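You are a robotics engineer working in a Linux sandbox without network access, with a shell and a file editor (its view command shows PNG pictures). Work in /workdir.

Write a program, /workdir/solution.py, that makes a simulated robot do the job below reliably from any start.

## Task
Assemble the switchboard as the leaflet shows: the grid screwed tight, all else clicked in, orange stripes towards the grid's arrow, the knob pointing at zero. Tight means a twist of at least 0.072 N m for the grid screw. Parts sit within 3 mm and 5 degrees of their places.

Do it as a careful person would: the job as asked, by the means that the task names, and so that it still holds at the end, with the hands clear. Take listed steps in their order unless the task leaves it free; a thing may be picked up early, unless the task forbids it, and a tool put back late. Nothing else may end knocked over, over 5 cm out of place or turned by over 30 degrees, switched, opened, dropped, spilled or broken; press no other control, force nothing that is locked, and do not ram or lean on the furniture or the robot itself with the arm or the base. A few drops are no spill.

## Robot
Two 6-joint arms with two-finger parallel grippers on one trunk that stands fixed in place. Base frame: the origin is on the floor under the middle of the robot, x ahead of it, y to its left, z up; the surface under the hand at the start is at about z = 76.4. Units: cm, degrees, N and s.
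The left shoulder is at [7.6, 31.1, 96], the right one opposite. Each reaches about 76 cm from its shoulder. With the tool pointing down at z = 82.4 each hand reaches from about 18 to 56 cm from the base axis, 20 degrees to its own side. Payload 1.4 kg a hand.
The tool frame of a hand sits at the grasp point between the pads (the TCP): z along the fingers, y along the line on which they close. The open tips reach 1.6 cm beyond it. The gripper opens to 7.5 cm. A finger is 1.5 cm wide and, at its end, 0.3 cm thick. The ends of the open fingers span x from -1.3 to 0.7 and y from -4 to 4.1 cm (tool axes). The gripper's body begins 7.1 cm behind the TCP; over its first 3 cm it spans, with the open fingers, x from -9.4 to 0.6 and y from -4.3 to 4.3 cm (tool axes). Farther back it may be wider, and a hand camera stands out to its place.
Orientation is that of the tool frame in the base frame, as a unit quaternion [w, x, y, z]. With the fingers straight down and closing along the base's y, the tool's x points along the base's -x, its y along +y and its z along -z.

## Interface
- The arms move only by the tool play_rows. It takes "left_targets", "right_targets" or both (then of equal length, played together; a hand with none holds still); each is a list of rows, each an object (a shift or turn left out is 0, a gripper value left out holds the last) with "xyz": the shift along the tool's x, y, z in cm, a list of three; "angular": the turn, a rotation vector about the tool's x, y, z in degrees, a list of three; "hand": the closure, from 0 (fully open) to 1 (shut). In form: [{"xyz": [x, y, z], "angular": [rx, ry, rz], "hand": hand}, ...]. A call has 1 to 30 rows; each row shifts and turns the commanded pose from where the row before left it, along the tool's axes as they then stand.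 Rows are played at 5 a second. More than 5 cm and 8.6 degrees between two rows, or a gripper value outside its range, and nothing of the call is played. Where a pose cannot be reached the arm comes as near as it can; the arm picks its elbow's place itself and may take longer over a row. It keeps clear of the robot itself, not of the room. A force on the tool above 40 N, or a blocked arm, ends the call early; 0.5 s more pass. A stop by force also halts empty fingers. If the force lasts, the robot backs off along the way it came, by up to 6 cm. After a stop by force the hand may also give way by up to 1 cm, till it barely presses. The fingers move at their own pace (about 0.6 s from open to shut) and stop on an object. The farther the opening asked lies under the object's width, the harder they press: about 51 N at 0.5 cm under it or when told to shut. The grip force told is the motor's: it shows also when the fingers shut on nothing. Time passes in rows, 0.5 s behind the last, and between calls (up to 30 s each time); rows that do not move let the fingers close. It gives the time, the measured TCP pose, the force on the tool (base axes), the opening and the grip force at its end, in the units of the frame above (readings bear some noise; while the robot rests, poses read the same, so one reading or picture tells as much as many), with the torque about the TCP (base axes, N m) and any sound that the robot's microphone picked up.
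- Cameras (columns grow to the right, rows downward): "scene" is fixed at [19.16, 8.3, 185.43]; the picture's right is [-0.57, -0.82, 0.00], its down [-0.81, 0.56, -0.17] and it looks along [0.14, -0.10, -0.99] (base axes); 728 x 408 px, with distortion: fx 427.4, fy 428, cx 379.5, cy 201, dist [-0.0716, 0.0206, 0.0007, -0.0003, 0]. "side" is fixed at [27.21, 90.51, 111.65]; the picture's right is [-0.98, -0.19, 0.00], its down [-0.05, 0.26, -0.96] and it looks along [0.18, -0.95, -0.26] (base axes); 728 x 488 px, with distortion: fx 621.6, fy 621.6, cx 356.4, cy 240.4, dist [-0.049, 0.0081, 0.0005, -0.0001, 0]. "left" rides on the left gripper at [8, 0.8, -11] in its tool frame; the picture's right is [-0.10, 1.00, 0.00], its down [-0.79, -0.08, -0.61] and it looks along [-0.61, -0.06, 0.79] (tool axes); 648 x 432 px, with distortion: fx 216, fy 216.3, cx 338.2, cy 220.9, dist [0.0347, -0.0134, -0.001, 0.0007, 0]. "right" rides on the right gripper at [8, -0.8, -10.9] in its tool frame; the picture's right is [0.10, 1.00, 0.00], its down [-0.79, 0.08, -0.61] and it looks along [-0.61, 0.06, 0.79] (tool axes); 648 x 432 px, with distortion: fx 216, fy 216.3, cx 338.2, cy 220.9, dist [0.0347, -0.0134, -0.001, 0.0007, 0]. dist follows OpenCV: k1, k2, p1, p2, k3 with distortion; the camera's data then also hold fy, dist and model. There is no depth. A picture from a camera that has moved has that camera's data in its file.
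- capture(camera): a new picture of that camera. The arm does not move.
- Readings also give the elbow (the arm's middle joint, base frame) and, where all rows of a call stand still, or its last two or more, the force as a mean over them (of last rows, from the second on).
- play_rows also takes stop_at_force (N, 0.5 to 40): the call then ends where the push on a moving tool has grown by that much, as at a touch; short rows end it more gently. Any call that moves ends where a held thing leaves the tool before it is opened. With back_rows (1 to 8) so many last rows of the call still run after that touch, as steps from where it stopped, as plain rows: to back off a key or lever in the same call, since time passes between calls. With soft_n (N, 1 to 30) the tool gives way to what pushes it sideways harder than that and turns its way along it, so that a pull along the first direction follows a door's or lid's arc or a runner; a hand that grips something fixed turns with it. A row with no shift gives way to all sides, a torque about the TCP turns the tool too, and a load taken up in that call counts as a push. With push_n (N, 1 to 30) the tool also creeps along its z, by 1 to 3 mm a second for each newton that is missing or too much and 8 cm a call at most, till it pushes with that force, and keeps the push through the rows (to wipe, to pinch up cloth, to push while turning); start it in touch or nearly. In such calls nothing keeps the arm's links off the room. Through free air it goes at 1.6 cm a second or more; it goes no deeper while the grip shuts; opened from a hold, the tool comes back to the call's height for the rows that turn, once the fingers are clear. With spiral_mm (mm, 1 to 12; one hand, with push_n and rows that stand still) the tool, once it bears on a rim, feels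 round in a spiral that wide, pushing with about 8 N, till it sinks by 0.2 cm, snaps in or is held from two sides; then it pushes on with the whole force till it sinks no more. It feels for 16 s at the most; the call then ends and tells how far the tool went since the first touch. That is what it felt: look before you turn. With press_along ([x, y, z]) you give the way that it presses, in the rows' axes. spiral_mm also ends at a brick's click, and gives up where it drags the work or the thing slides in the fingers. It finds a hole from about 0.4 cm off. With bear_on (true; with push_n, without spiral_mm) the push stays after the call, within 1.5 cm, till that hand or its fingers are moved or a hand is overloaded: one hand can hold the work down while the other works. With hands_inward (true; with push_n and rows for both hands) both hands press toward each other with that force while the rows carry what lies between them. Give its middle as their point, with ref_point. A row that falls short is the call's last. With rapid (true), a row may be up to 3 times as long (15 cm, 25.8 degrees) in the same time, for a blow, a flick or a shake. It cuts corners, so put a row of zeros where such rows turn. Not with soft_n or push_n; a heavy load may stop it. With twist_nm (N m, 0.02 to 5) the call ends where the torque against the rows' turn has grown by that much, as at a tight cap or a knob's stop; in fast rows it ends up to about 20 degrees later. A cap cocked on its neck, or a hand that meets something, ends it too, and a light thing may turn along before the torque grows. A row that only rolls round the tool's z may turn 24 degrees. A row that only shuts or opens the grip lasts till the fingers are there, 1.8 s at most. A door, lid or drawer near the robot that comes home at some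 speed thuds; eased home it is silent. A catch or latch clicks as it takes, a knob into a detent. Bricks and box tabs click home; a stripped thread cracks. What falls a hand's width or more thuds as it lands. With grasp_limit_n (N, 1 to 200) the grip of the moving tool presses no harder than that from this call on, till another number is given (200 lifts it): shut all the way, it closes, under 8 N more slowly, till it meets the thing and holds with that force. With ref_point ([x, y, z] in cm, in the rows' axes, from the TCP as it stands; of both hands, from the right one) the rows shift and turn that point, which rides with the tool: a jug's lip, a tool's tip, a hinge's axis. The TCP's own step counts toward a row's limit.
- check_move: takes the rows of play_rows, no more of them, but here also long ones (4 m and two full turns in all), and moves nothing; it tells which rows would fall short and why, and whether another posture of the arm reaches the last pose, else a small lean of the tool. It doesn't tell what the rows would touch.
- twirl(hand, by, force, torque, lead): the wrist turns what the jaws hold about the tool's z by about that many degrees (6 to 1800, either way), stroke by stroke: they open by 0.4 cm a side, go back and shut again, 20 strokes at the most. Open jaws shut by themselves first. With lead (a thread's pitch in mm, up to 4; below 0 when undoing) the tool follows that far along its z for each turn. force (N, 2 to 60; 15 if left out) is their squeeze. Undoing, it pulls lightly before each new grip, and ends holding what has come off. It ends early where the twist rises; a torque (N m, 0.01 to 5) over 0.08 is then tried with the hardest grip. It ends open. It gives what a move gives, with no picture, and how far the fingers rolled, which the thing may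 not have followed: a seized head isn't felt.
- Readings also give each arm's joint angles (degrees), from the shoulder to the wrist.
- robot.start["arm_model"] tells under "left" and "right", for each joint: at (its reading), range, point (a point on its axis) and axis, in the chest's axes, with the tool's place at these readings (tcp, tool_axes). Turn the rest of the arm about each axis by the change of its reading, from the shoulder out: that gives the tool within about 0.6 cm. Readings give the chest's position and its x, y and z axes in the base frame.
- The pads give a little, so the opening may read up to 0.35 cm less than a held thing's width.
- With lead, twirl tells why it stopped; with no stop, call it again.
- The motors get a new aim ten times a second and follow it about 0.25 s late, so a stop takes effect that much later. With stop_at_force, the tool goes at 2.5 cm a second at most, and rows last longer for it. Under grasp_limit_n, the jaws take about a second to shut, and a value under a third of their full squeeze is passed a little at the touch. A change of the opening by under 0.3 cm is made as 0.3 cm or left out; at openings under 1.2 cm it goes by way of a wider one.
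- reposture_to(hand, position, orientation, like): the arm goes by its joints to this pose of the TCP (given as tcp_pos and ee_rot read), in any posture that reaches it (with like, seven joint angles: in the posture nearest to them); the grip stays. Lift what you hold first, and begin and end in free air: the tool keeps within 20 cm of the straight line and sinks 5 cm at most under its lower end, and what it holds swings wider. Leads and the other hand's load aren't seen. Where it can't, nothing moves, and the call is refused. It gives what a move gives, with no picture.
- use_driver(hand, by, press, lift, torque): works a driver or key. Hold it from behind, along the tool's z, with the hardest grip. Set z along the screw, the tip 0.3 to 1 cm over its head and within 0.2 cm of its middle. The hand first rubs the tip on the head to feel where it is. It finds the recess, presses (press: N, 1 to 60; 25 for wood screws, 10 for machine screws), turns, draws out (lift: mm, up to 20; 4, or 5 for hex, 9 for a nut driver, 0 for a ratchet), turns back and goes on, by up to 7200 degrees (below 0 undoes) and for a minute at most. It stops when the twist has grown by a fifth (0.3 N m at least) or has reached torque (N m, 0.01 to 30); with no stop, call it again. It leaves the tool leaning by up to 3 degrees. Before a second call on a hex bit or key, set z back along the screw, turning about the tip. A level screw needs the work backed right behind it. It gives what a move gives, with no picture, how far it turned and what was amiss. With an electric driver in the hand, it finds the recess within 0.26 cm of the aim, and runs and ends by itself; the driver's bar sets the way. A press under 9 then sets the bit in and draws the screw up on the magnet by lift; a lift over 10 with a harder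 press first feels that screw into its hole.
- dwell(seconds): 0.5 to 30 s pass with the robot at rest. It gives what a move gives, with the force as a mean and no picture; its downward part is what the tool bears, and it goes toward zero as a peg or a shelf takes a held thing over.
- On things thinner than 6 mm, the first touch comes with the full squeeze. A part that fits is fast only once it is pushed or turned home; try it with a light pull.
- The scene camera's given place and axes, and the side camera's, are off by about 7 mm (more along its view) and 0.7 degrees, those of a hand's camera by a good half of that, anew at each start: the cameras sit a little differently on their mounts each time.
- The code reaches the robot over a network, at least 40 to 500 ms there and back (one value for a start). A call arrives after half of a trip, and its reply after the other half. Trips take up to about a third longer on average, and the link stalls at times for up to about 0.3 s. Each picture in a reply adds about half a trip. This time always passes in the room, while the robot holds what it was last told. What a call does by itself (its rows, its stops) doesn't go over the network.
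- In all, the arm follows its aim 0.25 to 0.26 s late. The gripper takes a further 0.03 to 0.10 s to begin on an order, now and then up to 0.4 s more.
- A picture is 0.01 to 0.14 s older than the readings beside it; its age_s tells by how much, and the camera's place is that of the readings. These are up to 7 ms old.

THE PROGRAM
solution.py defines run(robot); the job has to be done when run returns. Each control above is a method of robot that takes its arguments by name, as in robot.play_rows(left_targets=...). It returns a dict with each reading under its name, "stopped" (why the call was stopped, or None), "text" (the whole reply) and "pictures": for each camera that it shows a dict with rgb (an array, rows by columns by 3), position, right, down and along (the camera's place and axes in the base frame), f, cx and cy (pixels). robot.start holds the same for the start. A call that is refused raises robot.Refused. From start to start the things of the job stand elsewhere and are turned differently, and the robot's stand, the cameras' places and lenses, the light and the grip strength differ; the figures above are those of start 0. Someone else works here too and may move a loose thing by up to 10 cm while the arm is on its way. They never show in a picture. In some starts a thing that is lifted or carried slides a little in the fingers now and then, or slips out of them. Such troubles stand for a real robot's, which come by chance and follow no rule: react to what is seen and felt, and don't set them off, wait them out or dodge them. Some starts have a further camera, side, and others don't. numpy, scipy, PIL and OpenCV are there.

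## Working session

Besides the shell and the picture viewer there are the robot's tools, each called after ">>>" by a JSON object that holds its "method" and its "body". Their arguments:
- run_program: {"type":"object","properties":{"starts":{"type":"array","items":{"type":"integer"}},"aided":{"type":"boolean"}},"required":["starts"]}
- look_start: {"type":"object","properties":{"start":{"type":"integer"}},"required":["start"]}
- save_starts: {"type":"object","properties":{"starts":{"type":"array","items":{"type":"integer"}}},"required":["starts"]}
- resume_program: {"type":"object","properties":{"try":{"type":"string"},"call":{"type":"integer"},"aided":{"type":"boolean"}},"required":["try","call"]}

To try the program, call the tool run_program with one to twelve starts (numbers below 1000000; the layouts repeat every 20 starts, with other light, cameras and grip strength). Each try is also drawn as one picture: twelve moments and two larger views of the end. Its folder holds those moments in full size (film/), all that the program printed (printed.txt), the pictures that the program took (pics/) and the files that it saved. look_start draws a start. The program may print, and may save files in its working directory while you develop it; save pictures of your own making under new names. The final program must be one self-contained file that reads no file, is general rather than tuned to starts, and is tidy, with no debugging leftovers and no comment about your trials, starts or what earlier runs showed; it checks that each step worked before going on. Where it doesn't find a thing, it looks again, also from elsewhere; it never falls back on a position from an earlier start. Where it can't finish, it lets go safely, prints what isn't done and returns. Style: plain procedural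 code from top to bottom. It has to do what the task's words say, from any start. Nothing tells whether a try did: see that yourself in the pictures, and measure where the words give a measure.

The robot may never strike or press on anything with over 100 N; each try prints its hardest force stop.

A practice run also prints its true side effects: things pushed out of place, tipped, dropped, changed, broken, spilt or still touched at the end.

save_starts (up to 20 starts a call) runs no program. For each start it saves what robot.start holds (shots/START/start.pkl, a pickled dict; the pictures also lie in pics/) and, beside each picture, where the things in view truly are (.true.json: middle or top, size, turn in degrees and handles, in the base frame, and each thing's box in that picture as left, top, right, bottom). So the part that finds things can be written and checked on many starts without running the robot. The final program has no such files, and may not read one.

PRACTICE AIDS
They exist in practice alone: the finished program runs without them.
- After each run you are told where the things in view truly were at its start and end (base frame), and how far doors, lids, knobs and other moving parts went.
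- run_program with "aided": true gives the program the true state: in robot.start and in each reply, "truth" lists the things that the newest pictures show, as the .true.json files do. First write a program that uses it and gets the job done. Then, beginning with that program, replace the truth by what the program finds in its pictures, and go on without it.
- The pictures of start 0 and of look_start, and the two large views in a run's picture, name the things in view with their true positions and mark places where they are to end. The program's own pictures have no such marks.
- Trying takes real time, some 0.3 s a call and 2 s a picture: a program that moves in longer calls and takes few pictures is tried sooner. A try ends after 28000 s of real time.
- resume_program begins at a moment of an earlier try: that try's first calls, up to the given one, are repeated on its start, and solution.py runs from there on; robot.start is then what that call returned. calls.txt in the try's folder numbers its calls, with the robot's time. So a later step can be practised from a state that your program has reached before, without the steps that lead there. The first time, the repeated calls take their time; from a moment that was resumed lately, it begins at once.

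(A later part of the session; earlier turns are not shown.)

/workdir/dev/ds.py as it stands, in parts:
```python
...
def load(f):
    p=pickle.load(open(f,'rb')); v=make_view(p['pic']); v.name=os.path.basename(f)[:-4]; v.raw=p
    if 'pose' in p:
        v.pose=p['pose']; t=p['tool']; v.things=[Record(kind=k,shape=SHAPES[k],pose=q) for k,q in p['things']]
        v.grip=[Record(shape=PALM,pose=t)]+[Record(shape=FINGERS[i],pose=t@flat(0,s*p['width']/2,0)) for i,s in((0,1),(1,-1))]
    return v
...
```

```bash
cd /workdir; cat dev/live.py | cut -c1-230; ./lg 033 4 | head -32 | cut -c1-200
```

```text
# development harness: runs src/*.py with logging, saved pictures and saved states
import os,sys,time,pickle,functools,traceback,glob,copyreg
os.environ.setdefault('OPENBLAS_NUM_THREADS','1')
import env
from env import *
np.set_printoptions(suppress=True,linewidth=200,precision=2)
env.Thing.__module__='env'
L=Record(depth=0,calls=0,pics=0,truth=[],t=0,cpu=time.process_time(),last='')
def out(*a): print(f"{L.t:5.0f} c{L.calls:<4d}"+'  '*L.depth,*a)
class Spy:
    def __init__(s,r): s.r=r; s.start=r.start; s.Refused=r.Refused
    def __getattr__(s,k):
        f=getattr(s.r,k)
        def g(**kw):
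            try: o=f(**kw)
            except s.Refused as e: out('REFUSED',str(e)[:200]); raise
            L.calls+=1; L.t=o.get('time',L.t)
            if 'truth' in o: L.truth=o['truth']
            if k=='capture': L.pics+=1; L.pic=o['pictures'][kw['camera']]
            extra=[l for l in o['text'].split('\n') if l and l!='heard: snap' and 'torque grew' not in l and not l.startswith(('time:','left_','right_','chest','left joints','right joints','stops so far'))]
            if extra and k!='capture': out('said:',' | '.join(extra).replace('; the commanded pose is now the measured one','')[:230])
            return o
        return g
def nm(t): return t.kind if hasattr(t,'kind') else str(t)
def where(t): return f"{t.kind}{middle_of(t).round(1).tolist()} yaw {yaw_of(t.pose):.0f} tilt {angle_between(t.pose[:3,2],UP):.0f}"+(' LOST' if t.lost else '')
def truth_of(t):
    B=[b for b in truth_bodies(L.truth) if b.kind=='box']; T=[x for x in L.truth if NAMES.get(x['name'])==t.kind]
    if not B or not T or world.things[1].lost: return ''
    M=world.things[1].pose@inv(B[0].pose); c=min(T,key=lambda x:norm(carry(M,x['centre'])-middle_of(t)))
    return f" TRUE d{carry(M,c['centre'])-middle_of(t)} yaw {wrap(c['yaw']+90+yaw_of(M)):.0f} tilt {c['tilt']}"
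def audit():
    B=[x for x in L.truth if x['name']=='surface box'] or [x for x in L.truth if x['name']=='module grid']
    if not B: return out('AUDIT no box')
    G=flat(*B[0]['centre'][:2],0,B[0]['yaw']+90); r=[]; want=dict(grid=81.1,screw=80.5,rocker=81.2,indicator=81.05,fuse=81.1,socket=80.9,regulator=81.4,knob=83.15,plate=81.8)
    for t in world.things:
        T=[x for x in L.truth if NAMES.get(x['name'])==t.kind]
        if t.kind not in want: continue
        if not T: r.append(t.kind[:3]+'?'); continue
        s=(t.base.seat@t.seat if t.kind=='knob' else t.seat)[:2,3]*(t.kind!='grid'); c=min(T,key=lambda x:norm(carry(inv(G),x['centre'])[:2]-s))
        d=carry(inv(G),c['centre'])-np.r_[s,want[t.kind]]; y=0 if t.kind=='screw' else wrap(c['yaw']-B[0]['yaw'],180 if t.kind in('fuse','indicator') else 360)
        if t.kind=='screw' and norm(d)>10: r.append('scr?')
        elif norm(d)>.17 or abs(y)>2 or c['tilt']>1: r.append(f"{t.kind} {d} yaw {y} tilt {c['tilt']}")
    out('AUDIT',*r)
def save(name):
    d={k:v for k,v in world.__dict__.items() if k not in('robot','reply','view')}
    pickle.dump(dict(world=d,calls=L.calls,pics=L.pics),open(name+'.state','wb')); out('== state',name)
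def wrapf(name,before=None,after=None,nest=True):
    f=getattr(env,name)
    def g(*a,**k):
        if before: before(*a,**k)
        L.depth+=nest
        try: r=f(*a,**k)
        finally: L.depth-=nest
        if after: after(r,*a,**k)
        return r
    setattr(env,name,g)
def dump_view(v):
    ok,jpg=cv2.imencode('.png',np.asarray(L.pic['rgb'])[...,::-1])
    pickle.dump(dict(png=jpg,pic={k:x for k,x in L.pic.items() if k!='rgb'},pose=v.pose,hand=v.hand.name,tool=tool_of(v.hand),width=v.hand.width,joints=[h.joints for h in world.hands],
        things=[(t.kind,t.pose,t.lost) for t in world.things],before=L.before,shares=[(t.kind,t.holder is not None,*x) for t,x in v.shares.items()],truth=L.truth),open(f'p{L.pics:03d}.pk','wb'))
def b_look(v,ignore=()):
    L.before=pickle.dumps(dict(world={k:x for k,x in world.__dict__.items() if k not in('robot','reply','view','things')},things=[{k:x for k,x in t.__dict__.items() if k in('kind','pose','slot','grip','lost')}|dict(host=t.host and
def a_look(r,v,ignore=()):
    dump_view(v)
    out(f'. p{L.pics}',v.hand.name[0],' '.join(f'{t.kind[:3]}:{n}/{s:.1f}' for t,(n,s) in v.shares.items() if t.holder or (n>=30 and s<.45)),*(['MISSED',*map(nm,v.missed)] if v.missed else []))
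def a_afresh(r,v,g):
    d=twist_between(L.was,g[0].pose,g[0].shape.middle)
    if norm(d[:3])>.15 or norm(d[3:])>1.5: out('afresh',g[0].kind,d,'%d/%.2f'%overall(r.values()))
def a_plan(p,part,*a):
    if p is None: return out('plan NONE')
    out('plan',p.hand.name,'HOME' if p.home else 'stage',f'cost {p.cost:.1f} tilt {angle_between((part.pose@p.grip)[:3,2],-UP):.0f} hold {angle_between(p.hold[:3,2],-UP):.0f} w{p.width:.1f} open {p.opening:.1f} pad',carry(p.hold,p
def hook():
    wrapf('refine',before=b_look,after=a_look,nest=False); wrapf('fit_afresh',before=lambda v,g:setattr(L,'was',g[0].pose),after=a_afresh,nest=False)
    wrapf('calibrate_camera',after=lambda r,h:out('calibrate',h.name,r),nest=False)
    wrapf('get_ready',after=lambda r:(out('ready',r,where(world.things[0]),where(world.things[1]),*[f'{h.error[:6]} {h.error[6:12]}' for h in world.hands]),save('ready')))
    wrapf('seek',before=lambda t,near=None:out('seek',*map(nm,t)),after=lambda r,t,near=None:(out('seek ->',r),[out('  ',where(x),truth_of(x)) for x in t]))
    wrapf('inspect',after=lambda r,t:out('inspect',r,where(t),truth_of(t)))
    wrapf('plan_move',after=a_plan)
    wrapf('take',after=lambda r,t,p:out('take',r,'w',p.hand.width,'g',p.hand.squeeze,*(['slip',twist_between(p.hold,t.grip,p.centre),truth_of(t)] if t.holder else [])))
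    wrapf('set_down',after=lambda r,t,*a:out('set_down',where(t)))
    wrapf('line_up',after=lambda r,t,p:out('line_up',r,'off',twist_between(seat_of(t)@p.spin,t.pose),truth_of(t)))
    wrapf('press',after=lambda r,h,f,*a,**k:(h.held or (not 0.5<h.width<1.1 and (r or f in(4,30) or L.__dict__.get('v')))) and out('press',f,*k,r,'F',h.force.round(),'h %.2f'%env.height_over_seat(h.held,Record(hand=h)) if h.held e
    wrapf('put_home',after=lambda r,t,p:out('put_home',r,'off',twist_between(seat_of(t),t.pose),truth_of(t)))
    wrapf('refit_screw',after=lambda r,s,*a:out('refit %.2f cov %.0f'%(r.share,r.covered),twist_between(s.pose,r.pose,(0,0,1.4))),nest=False)
    wrapf('fit_part',before=lambda t:(save('%02d%s'%(L.calls,t.kind)),out('FIT',t.kind)),after=lambda r,t:out('FIT',t.kind,'->',r,'cpu %.0f'%time.process_time()))
    wrapf('tighten',before=lambda t:(save('%02dtighten'%L.calls),out('TIGHTEN')),after=lambda r,t:out('TIGHTEN ->',r,where(world.things[1]),truth_of(t)))
    wrapf('turn_stroke',after=lambda r,s,h,*a:(r is not False or a[3] is not env.RUNNING) and out('turned',a[3],r,'total %.0f'%s.turned,*[(x['centre'][2],x['yaw']) for x in L.truth if x['name'] in('surface box','grid screw')]),nes
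    wrapf('click_in',after=lambda r,t,h:out('click_in',r,truth_of(t)))
    old=env.exact_support; L.es=[]
    def es(*a): r=old(*a); L.es.append(r[0]); return r
    env.exact_support=es
    wrapf('faces_right',before=lambda *a:L.es.clear(),after=lambda r,t,v:t.kind in VARIANTS and (not r or L.es[0]-max(L.es[1:])<150) and out('faces',r,'%.0f vs %.0f'%(L.es[0],max(L.es[1:]))),nest=False)
    wrapf('assemble',after=lambda r:(out('RESULT',r),hasattr(world.things[2],'seat') and audit()),nest=False)
    wrapf('best_stroke',after=lambda r,p:out('stroke',*([r[1].name,*np.round(r[2:])] if r else ['NONE'])))
    wrapf('feel_tip',after=lambda r,t,p:out('felt',truth_of(t)))
    wrapf('set_opening',after=lambda r,h,o,**k:L.__dict__.get('v') and o==0 and out('shut',h.width,h.squeeze),nest=False)
    wrapf('travel',after=lambda r,h,*a:r or out('travel FAILED',h.name),nest=False)
env.MOST_FAILURES=4
def start(robot,state=None):
    sys.stdout=open('log.txt','w',buffering=1); hook(); spy=Spy(robot); L.truth=robot.start.get('truth',[])
    if state:
        d=pickle.load(open(state,'rb')); world.__dict__.update(d['world']); world.robot=spy; L.calls,L.pics=d['calls'],d['pics']
        for t in world.things: t.shape=SHAPES[t.kind]
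        note(robot.start if 'left_tcp_pos' in robot.start else spy.dwell(seconds=.5))
    return spy
def guarded(f,*a):
    try: f(*a)
    except Exception: traceback.print_exc(file=sys.stdout); sys.__stdout__.write('CRASH\n')
    out('END cpu %.0f pics %d'%(time.process_time(),L.pics))
def full(robot): guarded(env.run,start(robot))
c10 calibrate left True
c12 . p6 l boa:166/0.0 MISSED board
c15 afresh board [-1.24 1.44 0. 0.01 -0. -0.83] 159/0.55
c18 . p10 l boa:72/0.0 MISSED board
c21 afresh board [-0.25 1.42 -0.15 0.37 0.16 -0.13] 152/0.69
c32 calibrate right True
c34 afresh board [0.24 -2.27 0.1 0.06 0.83 0.03] 259/0.73
c40 ready True board[40.4, 6.8, 77.3] yaw -0 tilt 2 box[35.0, 6.9, 79.4] yaw -0 tilt 2 [-0.13 1.09 0.22 -2.75 2.8 1.37] [-0.1 0.12 1.15 -0.01 -0.03 -0.02] [-0.2
c40 seek grid plate driver knob rocker rocker rocker rocker indicator fuse socket regulator
c52 seek -> True
c52 grid[48.5, 31.3, 78.8] yaw -0 tilt 1 TRUE d[-0.06 0.15 -0.02] yaw -0 tilt 0
c52 plate[49.1, -18.6, 78.4] yaw -0 tilt 2 TRUE d[0.34 0.11 -0.17] yaw -0 tilt 0
c52 driver[47.9, 7.0, 78.6] yaw -3 tilt 0 
c52 knob[26.0, -16.0, 78.5] yaw -172 tilt 3 TRUE d[0.27 -0.11 0.01] yaw -170 tilt 0
c52 rocker[33.6, 39.2, 79.6] yaw -0 tilt 2 TRUE d[-0.06 -0.04 0.02] yaw -0 tilt 0
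c52 rocker[33.7, 27.7, 79.7] yaw 2 tilt 5 TRUE d[-0.09 -0.09 -0.12] yaw -0 tilt 0
c52 rocker[33.6, 33.5, 79.5] yaw 0 tilt 1 TRUE d[-0.08 -0.05 0.1] yaw -0 tilt 0
c52 rocker[33.7, 21.9, 79.7] yaw 3 tilt 4 TRUE d[-0.07 -0.12 -0.18] yaw -0 tilt 0
c52 indicator[19.8, -7.8, 78.3] yaw 114 tilt 84 TRUE d[0.38 -0.14 0.1] yaw 115 tilt 90
c52 fuse[19.6, -15.4, 78.2] yaw 117 tilt 91 TRUE d[0.27 -0.19 0.09] yaw -65 tilt 90
c52 socket[18.3, -24.7, 78.4] yaw -180 tilt 2 TRUE d[0.43 -0.14 0.1] yaw -179 tilt 0
c52 regulator[36.7, -22.1, 79.2] yaw -0 tilt 1 TRUE d[0.4 0. -0.15] yaw -0 tilt 0
c52 seek screw screw
c56 seek -> True
c56 screw[48.1, -17.2, 80.3] yaw 6 tilt 46 TRUE d[6.04 14.91 -2.75] yaw -0 tilt 0
c56 screw[50.0, -21.0, 79.1] yaw -78 tilt 78 TRUE d[4.17 18.71 -1.48] yaw -0 tilt 0
c56 FIT grid
c61 inspect True grid[48.5, 31.3, 78.8] yaw -0 tilt 1 TRUE d[-0.11 0.09 -0.] yaw -0 tilt 0
c61 plan left HOME cost 0.9 tilt 6 hold 6 w1.3 open 2.9 pad [0.15 1.35] away [0. 0. 3.5]
c72 take True w 1.3 g 55.2 slip [0.09 0. -0.02 0.2 -0.15 -0.07] TRUE d[0. 0.03 -0.13] yaw -0 tilt 0
c79 line_up True off [0. 0.03 0.82 -0.1 0.04 -0.35] TRUE d[0.13 -0.04 0.04] yaw -0 tilt 1
c81 press 4 False F [-1. 0. 3.] h -0.04
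```

```bash
cd /workdir; cat src/e_track.py | sed -n 1,272p
```

```text
# ---------------------------------------------------------------- keeping track of the arms' errors and the parts
# One Kalman filter holds both arms' errors and a twist for each thing. Every picture refines them together.

world = Record(robot=None, reply=None, hands=[], things=[], doubt=np.zeros((0, 0)))
TABLE = Record(shape=SHAPES["table"], pose=flat(0, 0, TABLE_Z))
SHELF = Record(shape=solid(block(-15, 17.2, -45, 45, 79.7, 87, "other")), pose=np.eye(4))
Thing = type("Thing", (Record,), dict(__eq__=object.__eq__, __ne__=object.__ne__, __hash__=object.__hash__))


def new_slot(doubts):
    size = len(world.doubt)
    world.doubt = np.pad(world.doubt, (0, len(doubts)))
    world.doubt[size:, size:] = np.diag(np.square(doubts))
    return slice(size, len(world.doubt))


def add_thing(kind, frame, doubts):
    thing = Thing(kind=kind, shape=SHAPES[kind], pose=frame, slot=new_slot(doubts), holder=None, grip=None,
                  host=None, lost=False)
    world.things.append(thing)
    return thing


def root_host(thing):
    return thing if thing.host is None else root_host(thing.host)


def family(thing):
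    """A thing with all that has been put into it."""
    return [thing] + [part for child in world.things if child.host is thing for part in family(child)]


def loosen(thing, doubts):
    """Add to the doubt of a thing's pose, as the six standard deviations of a twist. What sits in it goes along."""
    root = np.zeros((len(world.doubt), 6))
    for part in family(thing):
        root[part.slot] = lever(middle_of(part) - middle_of(thing)) * doubts
    world.doubt += root @ root.T


def put(thing, frame, doubts):
    """Forget what was known of a thing's pose, but for how it sits in its host."""
    change, move = np.eye(len(world.doubt)), frame @ inv(thing.pose)
    parts = family(thing)
    for part in parts:
        part.pose, part.lost = move @ part.pose, False
    for part in parts:
        change[part.slot, thing.slot] -= lever(middle_of(part) - middle_of(thing))
        if thing.host is not None:
            change[part.slot, thing.host.slot] = lever(middle_of(part) - middle_of(thing.host))
    world.doubt = change @ world.doubt @ change.T
    loosen(thing, doubts)


def lever(offset):
    """Turns a twist about a point into the same twist about the point at this offset from it."""
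    result = np.eye(6)
    result[:3, 3:] = np.radians(np.cross(np.eye(3), offset).T)
    return result


def both_axes(frame):
    return np.kron(np.eye(2), frame[:3, :3])


def tool_slopes(hand):
    """How the tool's twist depends on all that the filter holds."""
    tool, slopes = tool_of(hand), np.zeros((6, len(world.doubt)))
    for index, step in enumerate(0.01 * np.eye(len(hand.error))[:REST.stop]):
        slopes[:, hand.slot.start + index] = twist_between(tool, true_pose(hand, hand.joints, hand.error + step)) / 0.01
    return slopes


def thing_slopes(thing, tools):
    """How a thing's twist about its middle depends on all that the filter holds; in a hand it is kept in tool axes."""
    slopes = np.zeros((6, len(world.doubt)))
    slopes[:, thing.slot] = np.eye(6)
    if thing.holder is None:
        return slopes
    tool = tool_of(thing.holder)
    return both_axes(tool) @ slopes + lever(middle_of(thing) - tool[:3, 3]) @ tools[thing.holder.name]


def set_holder(thing, hand):
    """From now on the thing rides with this hand, or with none."""
    tools = {each.name: tool_slopes(each) for each in world.hands}
    change = np.eye(len(world.doubt))
    change[thing.slot] = thing_slopes(thing, tools)
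    if thing.holder is not None:
        thing.holder.held = None
    thing.holder = hand
    if hand is not None:
        tool = tool_of(hand)
        change[thing.slot] = both_axes(tool).T @ (change[thing.slot] - lever(middle_of(thing) - tool[:3, 3]) @ tools[hand.name])
        hand.held, thing.grip = thing, inv(tool) @ thing.pose
    world.doubt = change @ world.doubt @ change.T


def note_joints(hand, joints):
    """The arm has moved: the changeable rest of its error fades, and what it holds goes along."""
    keep = np.exp(-norm((joints - hand.joints) * (1, 1, 1, 0.7, 0.7, 0.4)) / 25 - 0.02)
    rest = np.arange(len(world.doubt))[hand.slot][REST]
    hand.error[REST] *= keep
    world.doubt[rest] *= keep
    world.doubt[:, rest] *= keep
    world.doubt[rest, rest] += (1 - keep ** 2) * ERROR_DOUBT[REST] ** 2
    hand.joints = joints
    if hand.held is not None:
        hand.held.pose = tool_of(hand) @ hand.held.grip


def remember():
    return ([hand.error.copy() for hand in world.hands], [(thing.pose, thing.grip) for thing in world.things],
            world.doubt.copy())


def restore(memory, change=None):
    """Go back to a remembered state, plus a change to it."""
    change = np.zeros(len(memory[2])) if change is None else change
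    world.doubt = memory[2].copy()
    for hand, error in zip(world.hands, memory[0]):
        hand.error = error + change[hand.slot]
    for thing, (frame, grip) in zip(world.things, memory[1]):
        if thing.holder is None:
            thing.pose = nudged(frame, change[thing.slot], carry(frame, thing.shape.middle))
        else:
            thing.grip = nudged(grip, change[thing.slot], carry(grip, thing.shape.middle))
            thing.pose = tool_of(thing.holder) @ thing.grip


def root_of(covariance):
    values, vectors = np.linalg.eigh(covariance)
    return vectors * np.sqrt(np.maximum(values, 0))


def hand_bodies(hand):
    tool = tool_of(hand)
    return [Record(shape=PALM, pose=tool)] + [Record(shape=finger, pose=tool @ flat(0, side * hand.width / 2, 0))
                                              for finger, side in zip(FINGERS, (1, -1))]


def robot_bodies(hand):
    """What of the robot may stand before this hand's camera."""
    bodies = hand_bodies(hand) + [Record(shape=SHELF.shape, pose=flat(0.8, 0, 0))]
    for arm in world.hands:
        joints = arm.shoulder[:3, 3] + np.vstack([np.zeros(3), arm_links(arm.joints)])
        links = [(joints[0], joints[1]), (joints[1], joints[2])] + [(joints[2], tool_of(arm)[:3, 3])] * (arm is not hand)
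        bodies += [Record(shape=LINK, pose=pose(start, turn_onto(UP, end - start))) for start, end in links]
    return bodies


def scenery(but=()):
    """All that is known to lie or stand about."""
    things = [thing for thing in world.things if not thing.lost and thing not in but]
    return things + [TABLE, SHELF] + [Record(shape=SURROUNDINGS, pose=board.pose) for board in world.things[:1]]


def measure_marks(view, bodies, marks, reach):
    """For edge points: what the picture shows across them, and how they move with all that the filter holds."""
    tools = {hand.name: tool_slopes(hand) for hand in world.hands if hand is view.hand or hand.held is not None}
    local, spots, across = place_marks(view, bodies, marks)
    tool = tool_of(view.hand)
    camera = lever(view.pose[:3, 3] - tool[:3, 3]) @ tools[view.hand.name]
    camera[:, view.hand.slot][:, MOUNT] = both_axes(tool)
    slopes = -mark_slopes(view, local, across, view.pose[:3, 3]) @ camera
    for index, body in enumerate(bodies):
        mine = marks.body == index
        slopes[mine] += mark_slopes(view, local[mine], across[mine], middle_of(body)) @ thing_slopes(body, tools)
    return edge_responses(view, spots, across, marks.step, reach) + (slopes,)


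def best_draw(strength, peak, slopes):
    """Of many random moves of the edge points along their slopes, the one that brings most of them onto edges."""
    reach = strength.shape[1] // 2
    left, sizes, right = np.linalg.svd(slopes, full_matrices=False)
    count = max(1, min(6, int((sizes > 0.5 * np.sqrt(len(slopes))).sum())))
    slopes, strength = left[:, :count] * sizes[:count], (np.minimum(strength, 1) * peak).astype(np.float32)
    rows = np.arange(len(slopes))[:, None] * (2 * reach + 1) + reach
    random, mean, spread = np.random.default_rng(0), np.zeros(count), np.eye(count)
    for blur in np.geomspace(max(reach / 7, 1.2), 1.0, 4):
        soft = np.max([np.roll(strength, k, 1) * np.exp(-0.5 * (k / blur) ** 2)
                       for k in range(-int(2.5 * blur), int(2.5 * blur) + 1)], axis=0)
        soft[:, [0, -1]] = 0
        draws = mean + np.vstack([np.zeros(count), random.normal(size=(200 * count, count)) @ spread.T])
        score = soft.ravel()[rows + np.clip(np.rint(slopes @ draws.T), -reach, reach).astype(int)].mean(0)
        best = draws[np.argsort(0.004 * (draws ** 2).sum(1) - score)[:25]]
        mean, spread = best[0], root_of(0.6 * np.atleast_2d(np.cov(best.T)) + 0.0004 * np.eye(count))
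    return mean @ right[:count]


def best_move(strength, peak, exact, slopes, state, scale, pixel_doubt=0.8):
    """The state, in units of its doubt, that best fits the edges near the edge points. Stray edges weigh little."""
    rows, change = np.arange(len(slopes)), np.zeros(len(state))
    for _ in range(5):
        miss = exact - (slopes @ change)[:, None]
        chosen = (peak * strength / (1 + (miss / (1.5 * scale)) ** 2)).argmax(1)
        miss, sure = miss[rows, chosen], np.minimum((peak * strength)[rows, chosen], 1)
        weight = (sure / (1 + (miss / scale) ** 2) / pixel_doubt) ** 2
        normal = slopes.T @ (slopes * weight[:, None]) + np.eye(len(state))
        change += np.linalg.solve(normal, slopes.T @ (weight * miss) - state - change)
    return state + change, normal, (np.abs(miss) < 0.9) & (sure > 0.35)


def fit_things(view, bodies):
    """Update the filter from the bodies' edges in a hand's picture.

    Returns for each body how many edge points should show, and which share of them was found."""
    memory, root = remember(), root_of(world.doubt)
    others, state, spread = hand_bodies(view.hand) + scenery(bodies), np.zeros(len(root)), None
    shown = np.zeros(len(bodies), int)
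    for stage in range(5):
        view.pose = tool_of(view.hand) @ mount_of(view.hand)
        others[:3] = hand_bodies(view.hand)
        if stage < 2 and spread is not None and spread < 4:
            continue
        if stage < 4:
            marks = edge_points(view, bodies, others, 9 if stage < 2 else 5)
        if len(marks.body) < 5:
            restore(memory)
            return shown, shown * 0.0
        if spread is None:
            spread = 2.5 * np.percentile(norm(measure_marks(view, bodies, marks, 1)[3] @ root, axis=1), 75)
        reach = int(np.clip(spread if stage == 0 else spread / 3, 5, 36)) if stage < 2 else (4, 2, 2)[stage - 2]
        strength, peak, exact, slopes = measure_marks(view, bodies, marks, reach)
        if stage < 2 and spread >= 4:
            narrow = (1, 0.4)[stage]
            state = state + narrow * best_draw(strength, peak, narrow * slopes @ root)
        elif stage >= 2:
            state, normal, found = best_move(strength, peak, exact, slopes @ root, state, (1.5, 0.8, 0.5)[stage - 2])
        restore(memory, root @ state)
    world.doubt = root @ np.linalg.solve(normal, root.T)
    view.pose = tool_of(view.hand) @ mount_of(view.hand)
    shown = np.bincount(marks.body, minlength=len(bodies))
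    return shown, np.bincount(marks.body, found, len(bodies)) / np.maximum(shown, 1)


# ---------------------------------------------------------------- where a hand's camera sits, from its view of the fingers

def finger_marks(view, width):
    """Points on the outlines of both fingers, and the picture's direction out of the finger at each."""
    parts = [(a + (b - a) * share, b - a) for a, b in zip(FINGER_OUTLINE[:-1], FINGER_OUTLINE[1:])
             for share in np.linspace(0, 1, int(2.5 * norm(b - a)) + 4)[1:-1]]
    points, ways = np.transpose(parts, (1, 0, 2))
    sides = np.repeat([1, -1], len(points))[:, None]
    mirror = np.where([False, True, False], sides, 1)
    points, ways = np.tile(points + (0, width / 2, 0), (2, 1)) * mirror, np.tile(ways, (2, 1)) * mirror
    spots = project(view, points)
    along = unit(project(view, points + 0.02 * unit(ways)) - spots)
    return carry(inv(view.pose), points), spots, np.c_[along[:, 1], -along[:, 0]] * sides


def fit_mount(nominal, views):
    """The camera's true pose in the tool's frame, its covariance, and the share of the outlines that was found."""
    root = np.eye(6)
    root[:3, :3], root[3:, 3:] = nominal[:3, :3] * (0.25, 0.25, 0.5), 0.25 * np.eye(3)
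    state = np.zeros(6)
    for stage, reach in enumerate((26, 9, 4, 2, 2)):
        found = []
        for view in views:
            view.pose = nudged(nominal, root @ state)
            local, spots, across = finger_marks(view, view.width)
            found.append(edge_responses(view, spots, across, np.ones((len(spots), 3)), reach)
                         + (-mark_slopes(view, local, across, view.pose[:3, 3]) @ root,))
        strength, peak, exact, slopes = map(np.concatenate, zip(*found))
        if stage < 2:
            narrow = (1, 0.35)[stage]
            state = state + narrow * best_draw(strength, peak, narrow * slopes)
        else:
            state, normal, found = best_move(strength, peak, exact, slopes, state, reach / 3, 0.45)
    return nudged(nominal, root @ state), root @ np.linalg.solve(normal, root.T), found.mean()
```

```bash
cd /workdir/dev; ls ../runs/033_start4/p0[01]*.pk | xargs -n1 basename | tr '\n' ' '; cat pk.py; C=3 S=0.67 python pk.py 033 4 6 8 10 12 18 20; grep -h "ready" ../runs/033_*/log.txt | grep -v state | cut -c1-260
```

```text
p006.pk p008.pk p010.pk p012.pk p014.pk p019.pk # pk.py RUN START n n n  : tile logged looks with overlays (env S scale, C columns, CROP x0,y0,x1,y1, RAW=1)
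from env import *
d=glob.glob(f'/workdir/runs/{sys.argv[1]}*start{sys.argv[2]}')[0]; ims=[]; s=float(os.environ.get('S',1))
for n in sys.argv[3:]:
    v=load_pk(f'{d}/p{int(n):03d}.pk'); hb=[Record(shape=PALM,pose=v.d["tool"])]+[Record(shape=f,pose=v.d['tool']@flat(0,sd*v.d['width']/2,0)) for f,sd in zip(FINGERS,(1,-1))]
    im=draw(v,[] if os.environ.get('RAW') else v.bodies,hb,s) if not os.environ.get('RAW') else cv2.resize((255*(np.clip(v.rgb[...,::-1],0,255)/255)**.75).astype('u1'),None,fx=s,fy=s,interpolation=cv2.INTER_CUBIC)
    if os.environ.get('CROP'): a,b,c,e=(int(int(x)*s) for x in os.environ['CROP'].split(',')); im=im[b:e,a:c]
    ims.append(label(im,n))
tile(ims,int(os.environ.get('C',2)))
   39 c34   ready True board[49.8, 6.6, 77.3] yaw 0 tilt 1 box[44.3, 6.6, 79.2] yaw 0 tilt 1 [ 0.03  0.52  0.94  1.44 -0.06 -1.78] [ 0.79 -0.12  0.06 -0.43 -0.61  0.  ] [-0.55  0.86  0.31 -0.7  -2.05  0.25] [-0.79 -0.23  0.21 -0.42 -1.53 -0.17]
   54 c40   ready True board[44.6, 12.5, 77.0] yaw -1 tilt 1 box[39.1, 6.6, 78.9] yaw -1 tilt 1 [ 0.15  1.23  0.98  0.07  3.08 -3.23] [ 0.34  0.34  0.21  0.44 -1.33  0.08] [-0.77  0.98  0.28  0.94 -2.04 -0.23] [-0.05 -0.67 -0.21  0.13 -0.76 -0.24]
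   37 c34   ready True board[54.7, -13.1, 77.2] yaw 0 tilt 1 box[49.2, -13.0, 79.2] yaw 0 tilt 1 [-0.12  0.68  0.53  0.88 -1.84 -1.36] [ 0.16 -0.1   0.25 -0.43 -0.26 -0.06] [ 0.31  0.84  0.16 -0.18  0.03  2.84] [-0.19  0.    0.38 -0.22 -0.92  0.1 ]
   39 c34   ready True board[38.5, 7.7, 77.3] yaw 1 tilt 1 box[33.0, 7.5, 79.2] yaw 1 tilt 1 [ 0.23  0.6   0.52  0.03 -0.27 -0.16] [-0.01 -0.17  0.06 -0.15 -1.03  0.08] [-0.53  0.77  0.67  0.94 -1.59 -3.04] [ 0.2   0.14  0.32 -0.66 -1.53 -0.17]
   44 c40   ready True board[40.4, 6.8, 77.3] yaw -0 tilt 2 box[35.0, 6.9, 79.4] yaw -0 tilt 2 [-0.13  1.09  0.22 -2.75  2.8   1.37] [-0.1   0.12  1.15 -0.01 -0.03 -0.02] [-0.27  0.41  0.74  0.2  -1.44  1.39] [ 0.78 -0.36  0.35  0.51 -0.11 -0.06]
   35 c34   ready True board[50.3, 2.2, 77.5] yaw 0 tilt 1 box[44.7, 2.2, 79.4] yaw 0 tilt 2 [ 0.45  0.7   0.87  1.12 -0.14  1.17] [ 0.49 -0.05  0.09  0.06 -1.21  0.16] [-0.33  1.07  0.51 -1.67 -1.45 -1.14] [-0.43  0.1   0.25 -0.39 -1.53 -0.12]Traceback (most recent call last):
  File "/workdir/dev/pk.py", line 5, in <module>
    v=load_pk(f'{d}/p{int(n):03d}.pk'); hb=[Record(shape=PALM,pose=v.d["tool"])]+[Record(shape=f,pose=v.d['tool']@flat(0,sd*v.d['width']/2,0)) for f,sd in zip(FINGERS,(1,-1))]
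  File "/workdir/dev/env.py", line 46, in load_pk
    d=pickle.load(open(f,'rb')); d['pic']['rgb']=cv2.imdecode(d['png'],1)[...,::-1]; v=make_view(d['pic']); v.pose=d['pose']; v.d=d
                  ~~~~^^^^^^^^
FileNotFoundError: [Errno 2] No such file or directory: '/workdir/runs/033_start4/p018.pk'
```

View /workdir/v/t.png

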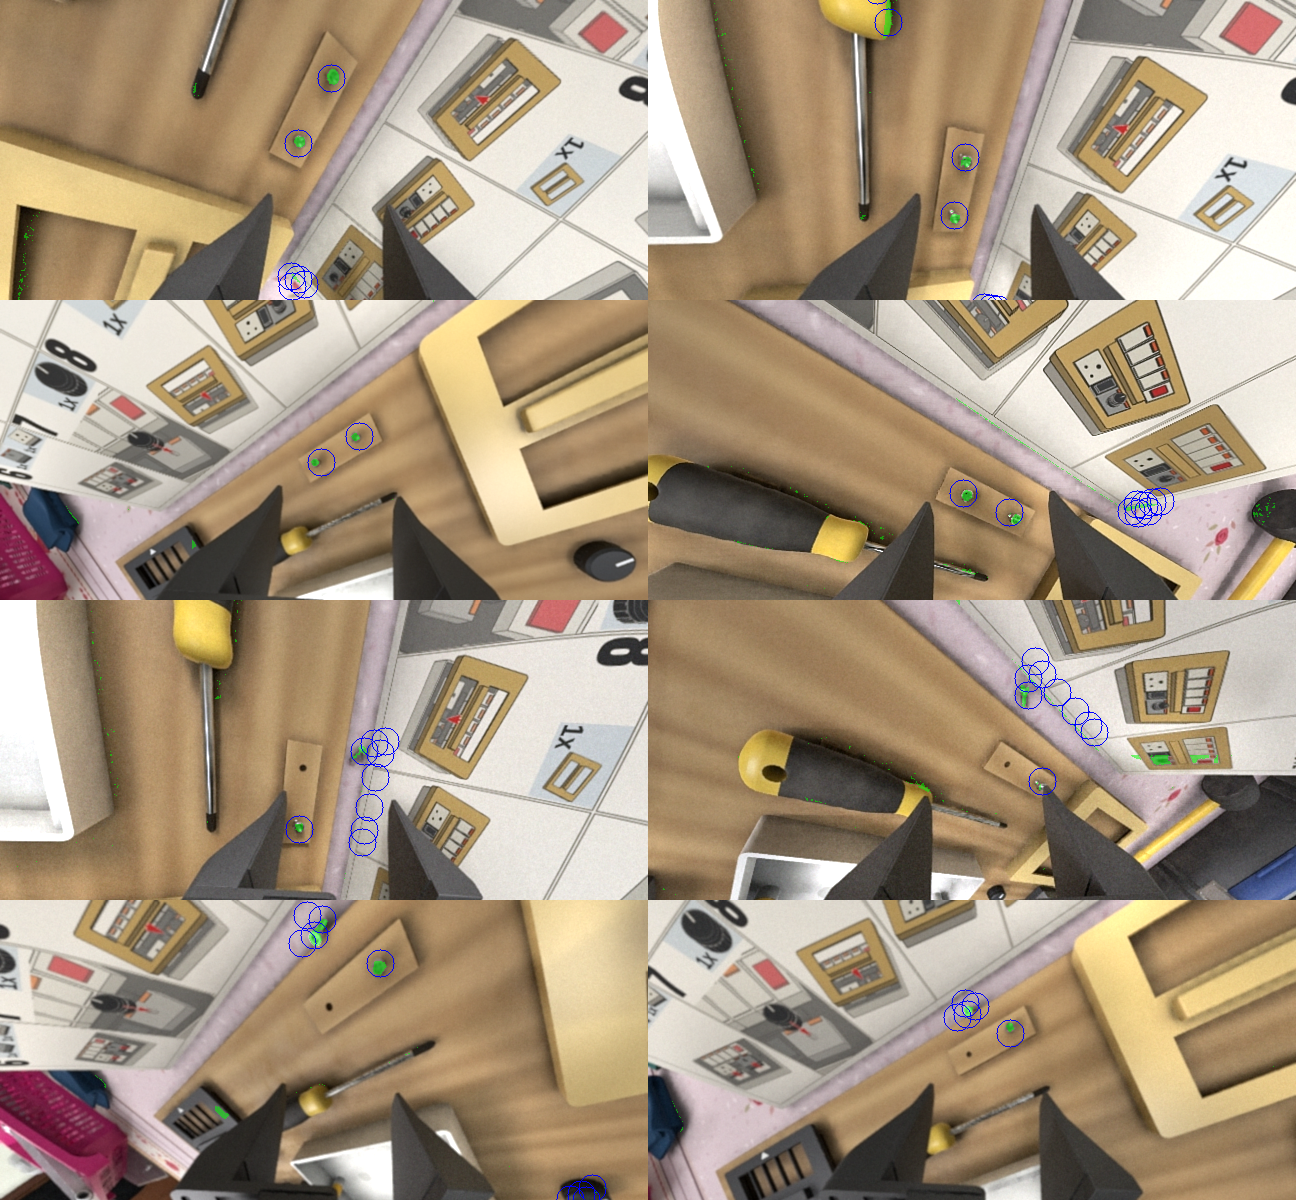

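```bash
cd /workdir/dev; cat > t47.py <<'E'
from env import *
np.set_printoptions(suppress=True,precision=2,linewidth=200)
for s in sys.argv[2:]:
    for f in sorted(glob.glob(f'/workdir/runs/{sys.argv[1]}_start{s}/p*.pk'))[:10]:
        d=pickle.load(open(f,'rb')); T=d['things']
        print(s,f[-7:-3],d['hand'][0],*[f'{k[:3]}{p[:3,3].round(1)}{np.degrees(Rotation.from_matrix(p[:3,:3]).as_rotvec()).round(1)}' for k,p,l in T[:2]],[(k[:3],int(n),round(float(x),2)) for k,h,n,x in d['shares'][:2]])
E
python t47.py 033 0 1; grep -n "ERROR_DOUBT" -A3 ../src/d_arms.py | head; C=3 S=0.67 python pk.py 033 1 6 8 10 12 14 19
```

```text
0 p006 l boa[49.7  8.5 77.3][-0.  -0.  -1.4] box[44.   6.2 77.4][-0.9 -0.8 -1.3] [('boa', 163, 0.72), ('box', 258, 0.91)]
0 p008 l boa[49.3  8.5 77.3][-0.6 -0.5 -0.4] box[43.7  6.2 77.4][-0.9 -0.8 -0.3] [('boa', 214, 0.72), ('box', 303, 0.84)]
0 p010 l boa[49.2  8.5 77.3][-0.6 -0.5 -0.3] box[43.7  6.2 77.4][-0.9 -0.8 -0.2] [('boa', 113, 0.68), ('box', 386, 0.89)]
0 p015 r boa[49.6  6.4 77.3][-0.7 -0.6 -0.2] box[44.1  6.6 77.4][-0.9 -0.8 -0.1] [('boa', 166, 0.73), ('box', 354, 0.9)]
0 p017 r boa[49.9  6.6 77.4][-0.6 -0.6  0.4] box[44.3  6.7 77.4][-0.9 -0.7  0.4] [('boa', 163, 0.68), ('box', 291, 0.79)]
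0 p019 r boa[49.8  6.6 77.3][-0.8 -0.6  0.3] box[44.3  6.6 77.4][-0.9 -0.7  0.4] [('boa', 202, 0.74), ('box', 389, 0.92)]
0 p020 l boa[49.9  6.6 77.3][-0.8 -0.6  0.2] box[44.4  6.6 77.4][-0.9 -0.7  0.2] [('boa', 104, 0.88), ('box', 322, 0.9)]
0 p021 l boa[49.9  6.7 77.3][-0.7 -0.5  0.3] box[44.4  6.6 77.4][-0.8 -0.7  0.3] [('boa', 168, 0.76), ('box', 71, 1.0)]
0 p022 l boa[49.9  6.7 77.3][-0.7 -0.5  0.3] box[44.4  6.6 77.4][-0.8 -0.7  0.4] [('boa', 135, 0.74), ('box', 54, 0.98)]
0 p023 r boa[49.7  6.6 77.3][-0.7 -0.5 -0.1] box[44.2  6.6 77.4][-0.8 -0.7  0.1] [('boa', 185, 0.77), ('box', 0, 0.0)]
1 p006 l boa[45.1 10.5 77.1][ 0.5  0.  -3.8] box[39.3  6.1 77.1][ 0.8  0.1 -3.7] [('boa', 133, 0.83), ('box', 365, 0.87)]
1 p008 l boa[44.5 10.4 77. ][ 0.5  0.2 -1.4] box[38.9  5.8 77.1][ 0.8  0.1 -1.4] [('boa', 146, 0.68), ('box', 412, 0.87)]
1 p010 l boa[44.5 10.4 77. ][ 0.5  0.1 -1.4] box[38.9  5.7 77.1][ 0.8  0.1 -1.4] [('boa', 193, 0.64), ('box', 193, 0.83)]
1 p015 r boa[44.4 11.1 77. ][ 0.5  0.1 -1.2] box[38.8  6.4 77.1][ 0.8  0.1 -1.2] [('boa', 215, 0.0), ('box', 256, 0.88)]
1 p017 r boa[44.5 11.1 77. ][ 0.5  0.1 -1.2] box[38.9  6.5 77.1][ 0.8  0.1 -1.2] [('boa', 158, 0.0), ('box', 249, 0.79)]
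1 p019 r boa[44.6 11.1 77. ][ 0.5  0.1 -0.7] box[39.   6.5 77.1][ 0.8  0.1 -0.8] [('boa', 146, 0.53), ('box', 389, 0.91)]
1 p021 r boa[44.7 11.2 77. ][ 0.5  0.1 -0.7] box[39.1  6.6 77.1][ 0.8  0.1 -0.7] [('boa', 174, 0.61), ('box', 376, 0.8)]
1 p023 r boa[44.6 12.5 77. ][ 0.5  0.  -0.6] box[39.1  6.6 77.1][ 0.8  0.1 -0.8] [('boa', 195, 0.63), ('box', 291, 0.92)]
1 p024 l boa[44.6 12.6 77. ][ 0.5  0.1 -0.6] box[39.1  6.7 77.1][ 0.8  0.1 -0.7] [('boa', 103, 0.97), ('box', 167, 0.84)]
1 p025 l boa[44.5 13.  77. ][ 0.5  0.2 -0.3] box[38.9  6.7 77.1][ 0.8  0.2 -0.4] [('boa', 121, 0.8), ('box', 0, 0.0)]
14:ERROR_DOUBT = np.r_[0.7, 0.5, 0.6, 2.2, 1.8, 3.0, 0.9, 0.6, 0.3, 0.25, 0.3, 0.4, 0.3, 0.3, 0.3, 0.3, 0.4,
15-                    0.06, 0.07, 0.04, 0.13, 0.13, 0.13, np.zeros(6)]
16-REST, MOUNT = slice(17, 23), slice(23, 29)
17-Traceback (most recent call last):
  File "/workdir/dev/pk.py", line 5, in <module>
    v=load_pk(f'{d}/p{int(n):03d}.pk'); hb=[Record(shape=PALM,pose=v.d["tool"])]+[Record(shape=f,pose=v.d['tool']@flat(0,sd*v.d['width']/2,0)) for f,sd in zip(FINGERS,(1,-1))]
  File "/workdir/dev/env.py", line 46, in load_pk
    d=pickle.load(open(f,'rb')); d['pic']['rgb']=cv2.imdecode(d['png'],1)[...,::-1]; v=make_view(d['pic']); v.pose=d['pose']; v.d=d
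                  ~~~~^^^^^^^^
FileNotFoundError: [Errno 2] No such file or directory: '/workdir/runs/033_start1/p012.pk'
```

```bash
cd /workdir; sed -n 8,22p src/d_arms.py; cat src/g_ways.py; ./fn take_view meet_robot
```

```text
JOINT_LIMITS = np.array([[-148, -88, 2, -88, -88, -118], [173, 118, 175, 88, 88, 118]], float)
DOWN = np.diag([-1.0, 1.0, -1.0])

# What the motors cannot tell: joint offsets, the arm's footing, sag, a rest that changes as the arm moves,
# and how the camera sits on the hand.
ERROR_MEAN = np.r_[0, 0.7, 0.6, 0, 0, 0, 0, 0, 0.2, 0, -1.0, 0, 0.25, -0.1, 0.05, 0.7, -0.6, np.zeros(12)]
ERROR_DOUBT = np.r_[0.7, 0.5, 0.6, 2.2, 1.8, 3.0, 0.9, 0.6, 0.3, 0.25, 0.3, 0.4, 0.3, 0.3, 0.3, 0.3, 0.4,
                    0.06, 0.07, 0.04, 0.13, 0.13, 0.13, np.zeros(6)]
REST, MOUNT = slice(17, 23), slice(23, 29)


def turns(axis, angles):
    """Rotation matrices about one of the three axes."""
    angles = np.radians(angles)
    result = np.zeros(np.shape(angles) + (3, 3))


# ---------------------------------------------------------------- finding free ways for a hand

def lattice(*axes):
    return np.array(list(itertools.product(*axes)), float)


def along_edges(pieces, spacing):
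    points = [np.linspace(a, b, 2 + int(norm(b - a) / spacing)) for part in pieces for a, b in part.edges]
    return np.unique(np.vstack(points).round(2), axis=0)


FINGER_POINTS = np.vstack([along_edges(FINGERS[0].pieces[:1], 0.7), along_edges(FINGERS[0].pieces[1:], 2.0)])
PALM_POINTS = np.vstack([lattice(np.linspace(-9.6, 1, 7), np.linspace(-5, 5, 7), [-6.2]),
                         lattice((-9.6, -4.3, 1), (-5, 0, 5), [-10]), lattice((-8, -1), (-3.5, 3.5), (-14, -19))])
CAMERA_POINTS = lattice((-1.6, 0, 1.6), (-1.6, 0, 1.6), (0.2, -3.2))
HEADROOM = Record(shape=SHAPES["table"], pose=flat(0, 0, BOARD_Z + 4.7))


def obstacles(*but):
    return scenery(but + tuple(hand.held for hand in world.hands))


def gaps(points, bodies, most=4.0):
    """Each point's distance from the nearest body, up to a limit."""
    result = np.full(len(points), most)
    low, high = points.min(0) - most, points.max(0) + most
    for body in bodies:
        shape, middle = body.shape, middle_of(body)
        if norm(middle - np.clip(middle, low, high)) > shape.radius:
            continue
        local = (points - body.pose[:3, 3]) @ body.pose[:3, :3]
        near = np.flatnonzero(np.maximum(shape.low - local, local - shape.high).max(1) < result)
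        if len(near):
            heights = shape.planes[:, :3] @ local[near].T.astype(np.float32) + shape.planes[:, 3:]
            result[near] = np.minimum(result[near], np.maximum.reduceat(heights, shape.first).min(0))
    return result


def hand_points(hand, opening):
    """Points all over the hand, and the berth that each wants: it grows away from the fingertips."""
    finger = FINGER_POINTS + (0, opening / 2, 0)
    points = np.vstack([finger, finger * (1, -1, 1), PALM_POINTS, carry(hand.mount, CAMERA_POINTS)])
    return points, 0.055 * norm(points[:, [0, 2]] - (0, 1.6), axis=1) - 0.03


def clearance(hand, tools, opening, bodies, load=None, most=1.5):
    """For each tool pose, the least gap between the hand with its load and the bodies, less the berth."""
    points, berth = hand_points(hand, opening)
    if load is not None:
        carried = carry(load.grip, along_edges(load.shape.pieces, 2.5)[::1 + len(load.shape.pieces) // 4])
        points, berth = np.vstack([points, carried]), np.r_[berth, np.zeros(len(carried))]
    placed = points @ np.swapaxes(tools[:, :3, :3], 1, 2) + tools[:, None, :3, 3]
    return (gaps(placed.reshape(-1, 3), bodies, most).reshape(len(tools), -1) - berth).min(1)


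def lifted_joints(hand, tool, height):
    """The joints with the tool about that much higher; it moves in or out where the arm cannot go straight up."""
    inward = unit((hand.shoulder[:3, 3] - tool[:3, 3]) * (1, 1, 0))
    shifts = [height * (share * UP + back * inward) for share in (1, 0.7, 0.4, 0) for back in (0, 0.3, 0.6, -0.3)]
    joints = joints_for(hand, poses(tool[:3, 3] + shifts, tool[:3, :3]))
    return joints[np.argmax(joint_room(joints) > min(1, joint_room(joints[-1]) - 0.1))]


def sweep(hand, start, end):
    """Joints along the even way from one posture to another, spaced so that each step makes one row."""
    fine = np.linspace(start, end, 80)
    tools = arm_pose(fine)
    cosine = (np.einsum("nij,nij->n", tools[1:, :3, :3], tools[:-1, :3, :3]) - 1) / 2
    rows = np.r_[0, np.cumsum(np.maximum(norm(np.diff(tools[:, :3, 3], axis=0), axis=1) / 4.4,
                                         np.degrees(np.arccos(np.clip(cosine, -1, 1))) / 8.2) + 1e-9)]
    return start + np.outer(np.interp(np.linspace(0, rows[-1], int(rows[-1]) + 2), rows, np.linspace(0, 1, 80)), end - start)


def route(hand, goal, opening):
    """Rows that rise as far as needed, cross over and come down at the goal. Long ways pass over everything."""
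    ends, bodies = (tool_of(hand), goal), obstacles()
    bodies += [HEADROOM] * int(norm(ends[0][:2, 3] - goal[:2, 3]) > 10)
    width = hand.width if opening is None else max(opening, hand.width)

    def room(joints):
        return clearance(hand, true_pose(hand, np.array(joints)), width, bodies, hand.held, 4.0)

    steps = [[lifted_joints(hand, end, height) for height in (0, 1.5, 3, 5, 7, 10, 14)] for end in ends]
    steps = [joints[np.argmax(np.minimum(room(joints), 1.2)):] for joints in steps]
    for extra in range(5):
        way = sweep(hand, *(joints[min(extra, len(joints) - 1)] for joints in steps))
        from_ends = np.minimum(np.arange(len(way)), np.arange(len(way))[::-1])
        if (room(way) > np.minimum(1.1 + 0.5 * from_ends, 2.4)).all():
            break
    rise = between(ends[0], true_pose(hand, way[0]), 2.5) if norm(way[0] - hand.joints) > 0.5 else []
    fall = between(true_pose(hand, way[-1]), goal, 2.0)
    rows = rows_through(hand, np.vstack([joints_for(hand, rise + [true_pose(hand, way[0])])[:-1], way[1:],
                                         joints_for(hand, fall)]))
    if opening is not None:
        rows[min(len(rise), len(rows) - 1)]["hand"] = closure(opening)
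    return rows


def travel(hand, goal, opening=None):
    """Take the hand to a pose, with the other one out of the way; tells whether it got there with its load."""
    if hand.parked:
        hand.parked = False
        for other in world.hands:
            if other is not hand and not other.parked:
                park(other)
    for _ in range(3):
        done = play(hand, route(hand, goal, opening))
        if let_fall(hand):
            return False
        if done and norm(tool_of(hand)[:3, 3] - goal[:3, 3]) < 1.5:
            return True
    return False


def let_fall(hand):
    """Tells whether the hand has just lost its load, which then counts as lost below the hand."""
    part = hand.held
    if part is None or hand.width > 0.5 * hand.held_width:
        return False
    set_holder(part, None)
    part.pose, part.lost = shifted(part.pose, (BOARD_Z + 1 - middle_of(part)[2]) * UP), True
    return True


def park(hand):
    """Out of the other hand's way, and out of the scene camera's."""
    side = np.sign(hand.shoulder[1, 3])
    hand.parked = False
    travel(hand, pointing((26, 37 * side, 99), 15 * side, 10))
    hand.parked = True


def viewpoint(hand, point, distance, earlier=()):
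    """A tool pose from which the camera sees the point past the fingers: steeply, unlike the earlier sight lines,
    and not far from where the hand is. Returns its cost and the pose."""
    yaw, pitch, lean, ahead, scale = lattice(range(-180, 180, 20), range(-30, 60, 12), (-20, 0, 20), (0, 14, 28), (1, 1.25)).T
    axes, mount = pointing((0, 0, 0), yaw, pitch, lean)[:, :3, :3], mount_of(hand)
    rays = np.einsum("nij,nj->ni", axes, turns(1, -ahead)[:, :, 2])
    eyes = point - distance * scale[:, None] * rays
    tools = poses(eyes - axes @ mount[:3, 3], axes)
    joints = joints_for(hand, tools)
    cost = ((np.degrees(np.arccos(np.clip(-rays[:, 2], -1, 1))) / 28) ** 2 + 3 * (scale - 1) + (ahead == 0) * 0.2
            + np.abs(joints - hand.joints).max(1) / 110 + np.where(joint_room(joints) > 4, 0, np.inf))
    for line in earlier:
        cost += 2.5 * np.maximum(1 - np.degrees(np.arccos(np.clip(rays @ line, -1, 1))) / 38, 0)
    order, bodies = np.argsort(cost)[:np.isfinite(cost).sum()], obstacles()
    for first in range(0, min(len(order), 600), 30):
        some = order[first:first + 30]
        for index in some[clearance(hand, tools[some], FULL_OPENING, bodies, hand.held, 3.0) > 1.3]:
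            depth, which, _, _ = cast(bodies, eyes[index], rays[index][None])
            if depth[0] > distance * scale[index] - 0.6 or norm(middle_of(bodies[which[0]]) - point) < 1.5:
                return cost[index], tools[index]
    return np.inf, None
def take_view(hand):
    """A picture from the hand's camera. Its place is steadier than the tool's reading, so the joints follow it."""
    view = make_view(world.robot.capture(camera=hand.name)["pictures"][hand.name])
    hand.mounts.append(inv(hand.read) @ view.pose)
    note_joints(hand, arm_joints(inv(hand.shoulder) @ view.pose @ inv(mean_pose(hand.mounts))))
    view.hand, view.width, view.pose = hand, hand.width, tool_of(hand) @ mount_of(hand)
    view.robot = robot_bodies(hand)
    return view

def meet_robot(robot):
    world.robot, start = robot, robot.start
    chest = pose(start["chest position"], np.transpose(start["chest axes"]))
    for name in ("left", "right"):
        points = carry(chest, start["arm_model"][name]["point"])
        world.hands.append(Record(name=name, shoulder=flat(*points[0, :2], points[1, 2]), error=ERROR_MEAN.copy(),
                                  slot=new_slot(ERROR_DOUBT), joints=np.zeros(6), last_read=None, held=None, mounts=[],
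                                  parked=True, calibrated=False))
    note(start)
    for hand in world.hands:
        hand.mount = inv(hand.read) @ make_view(start["pictures"][hand.name]).pose
```

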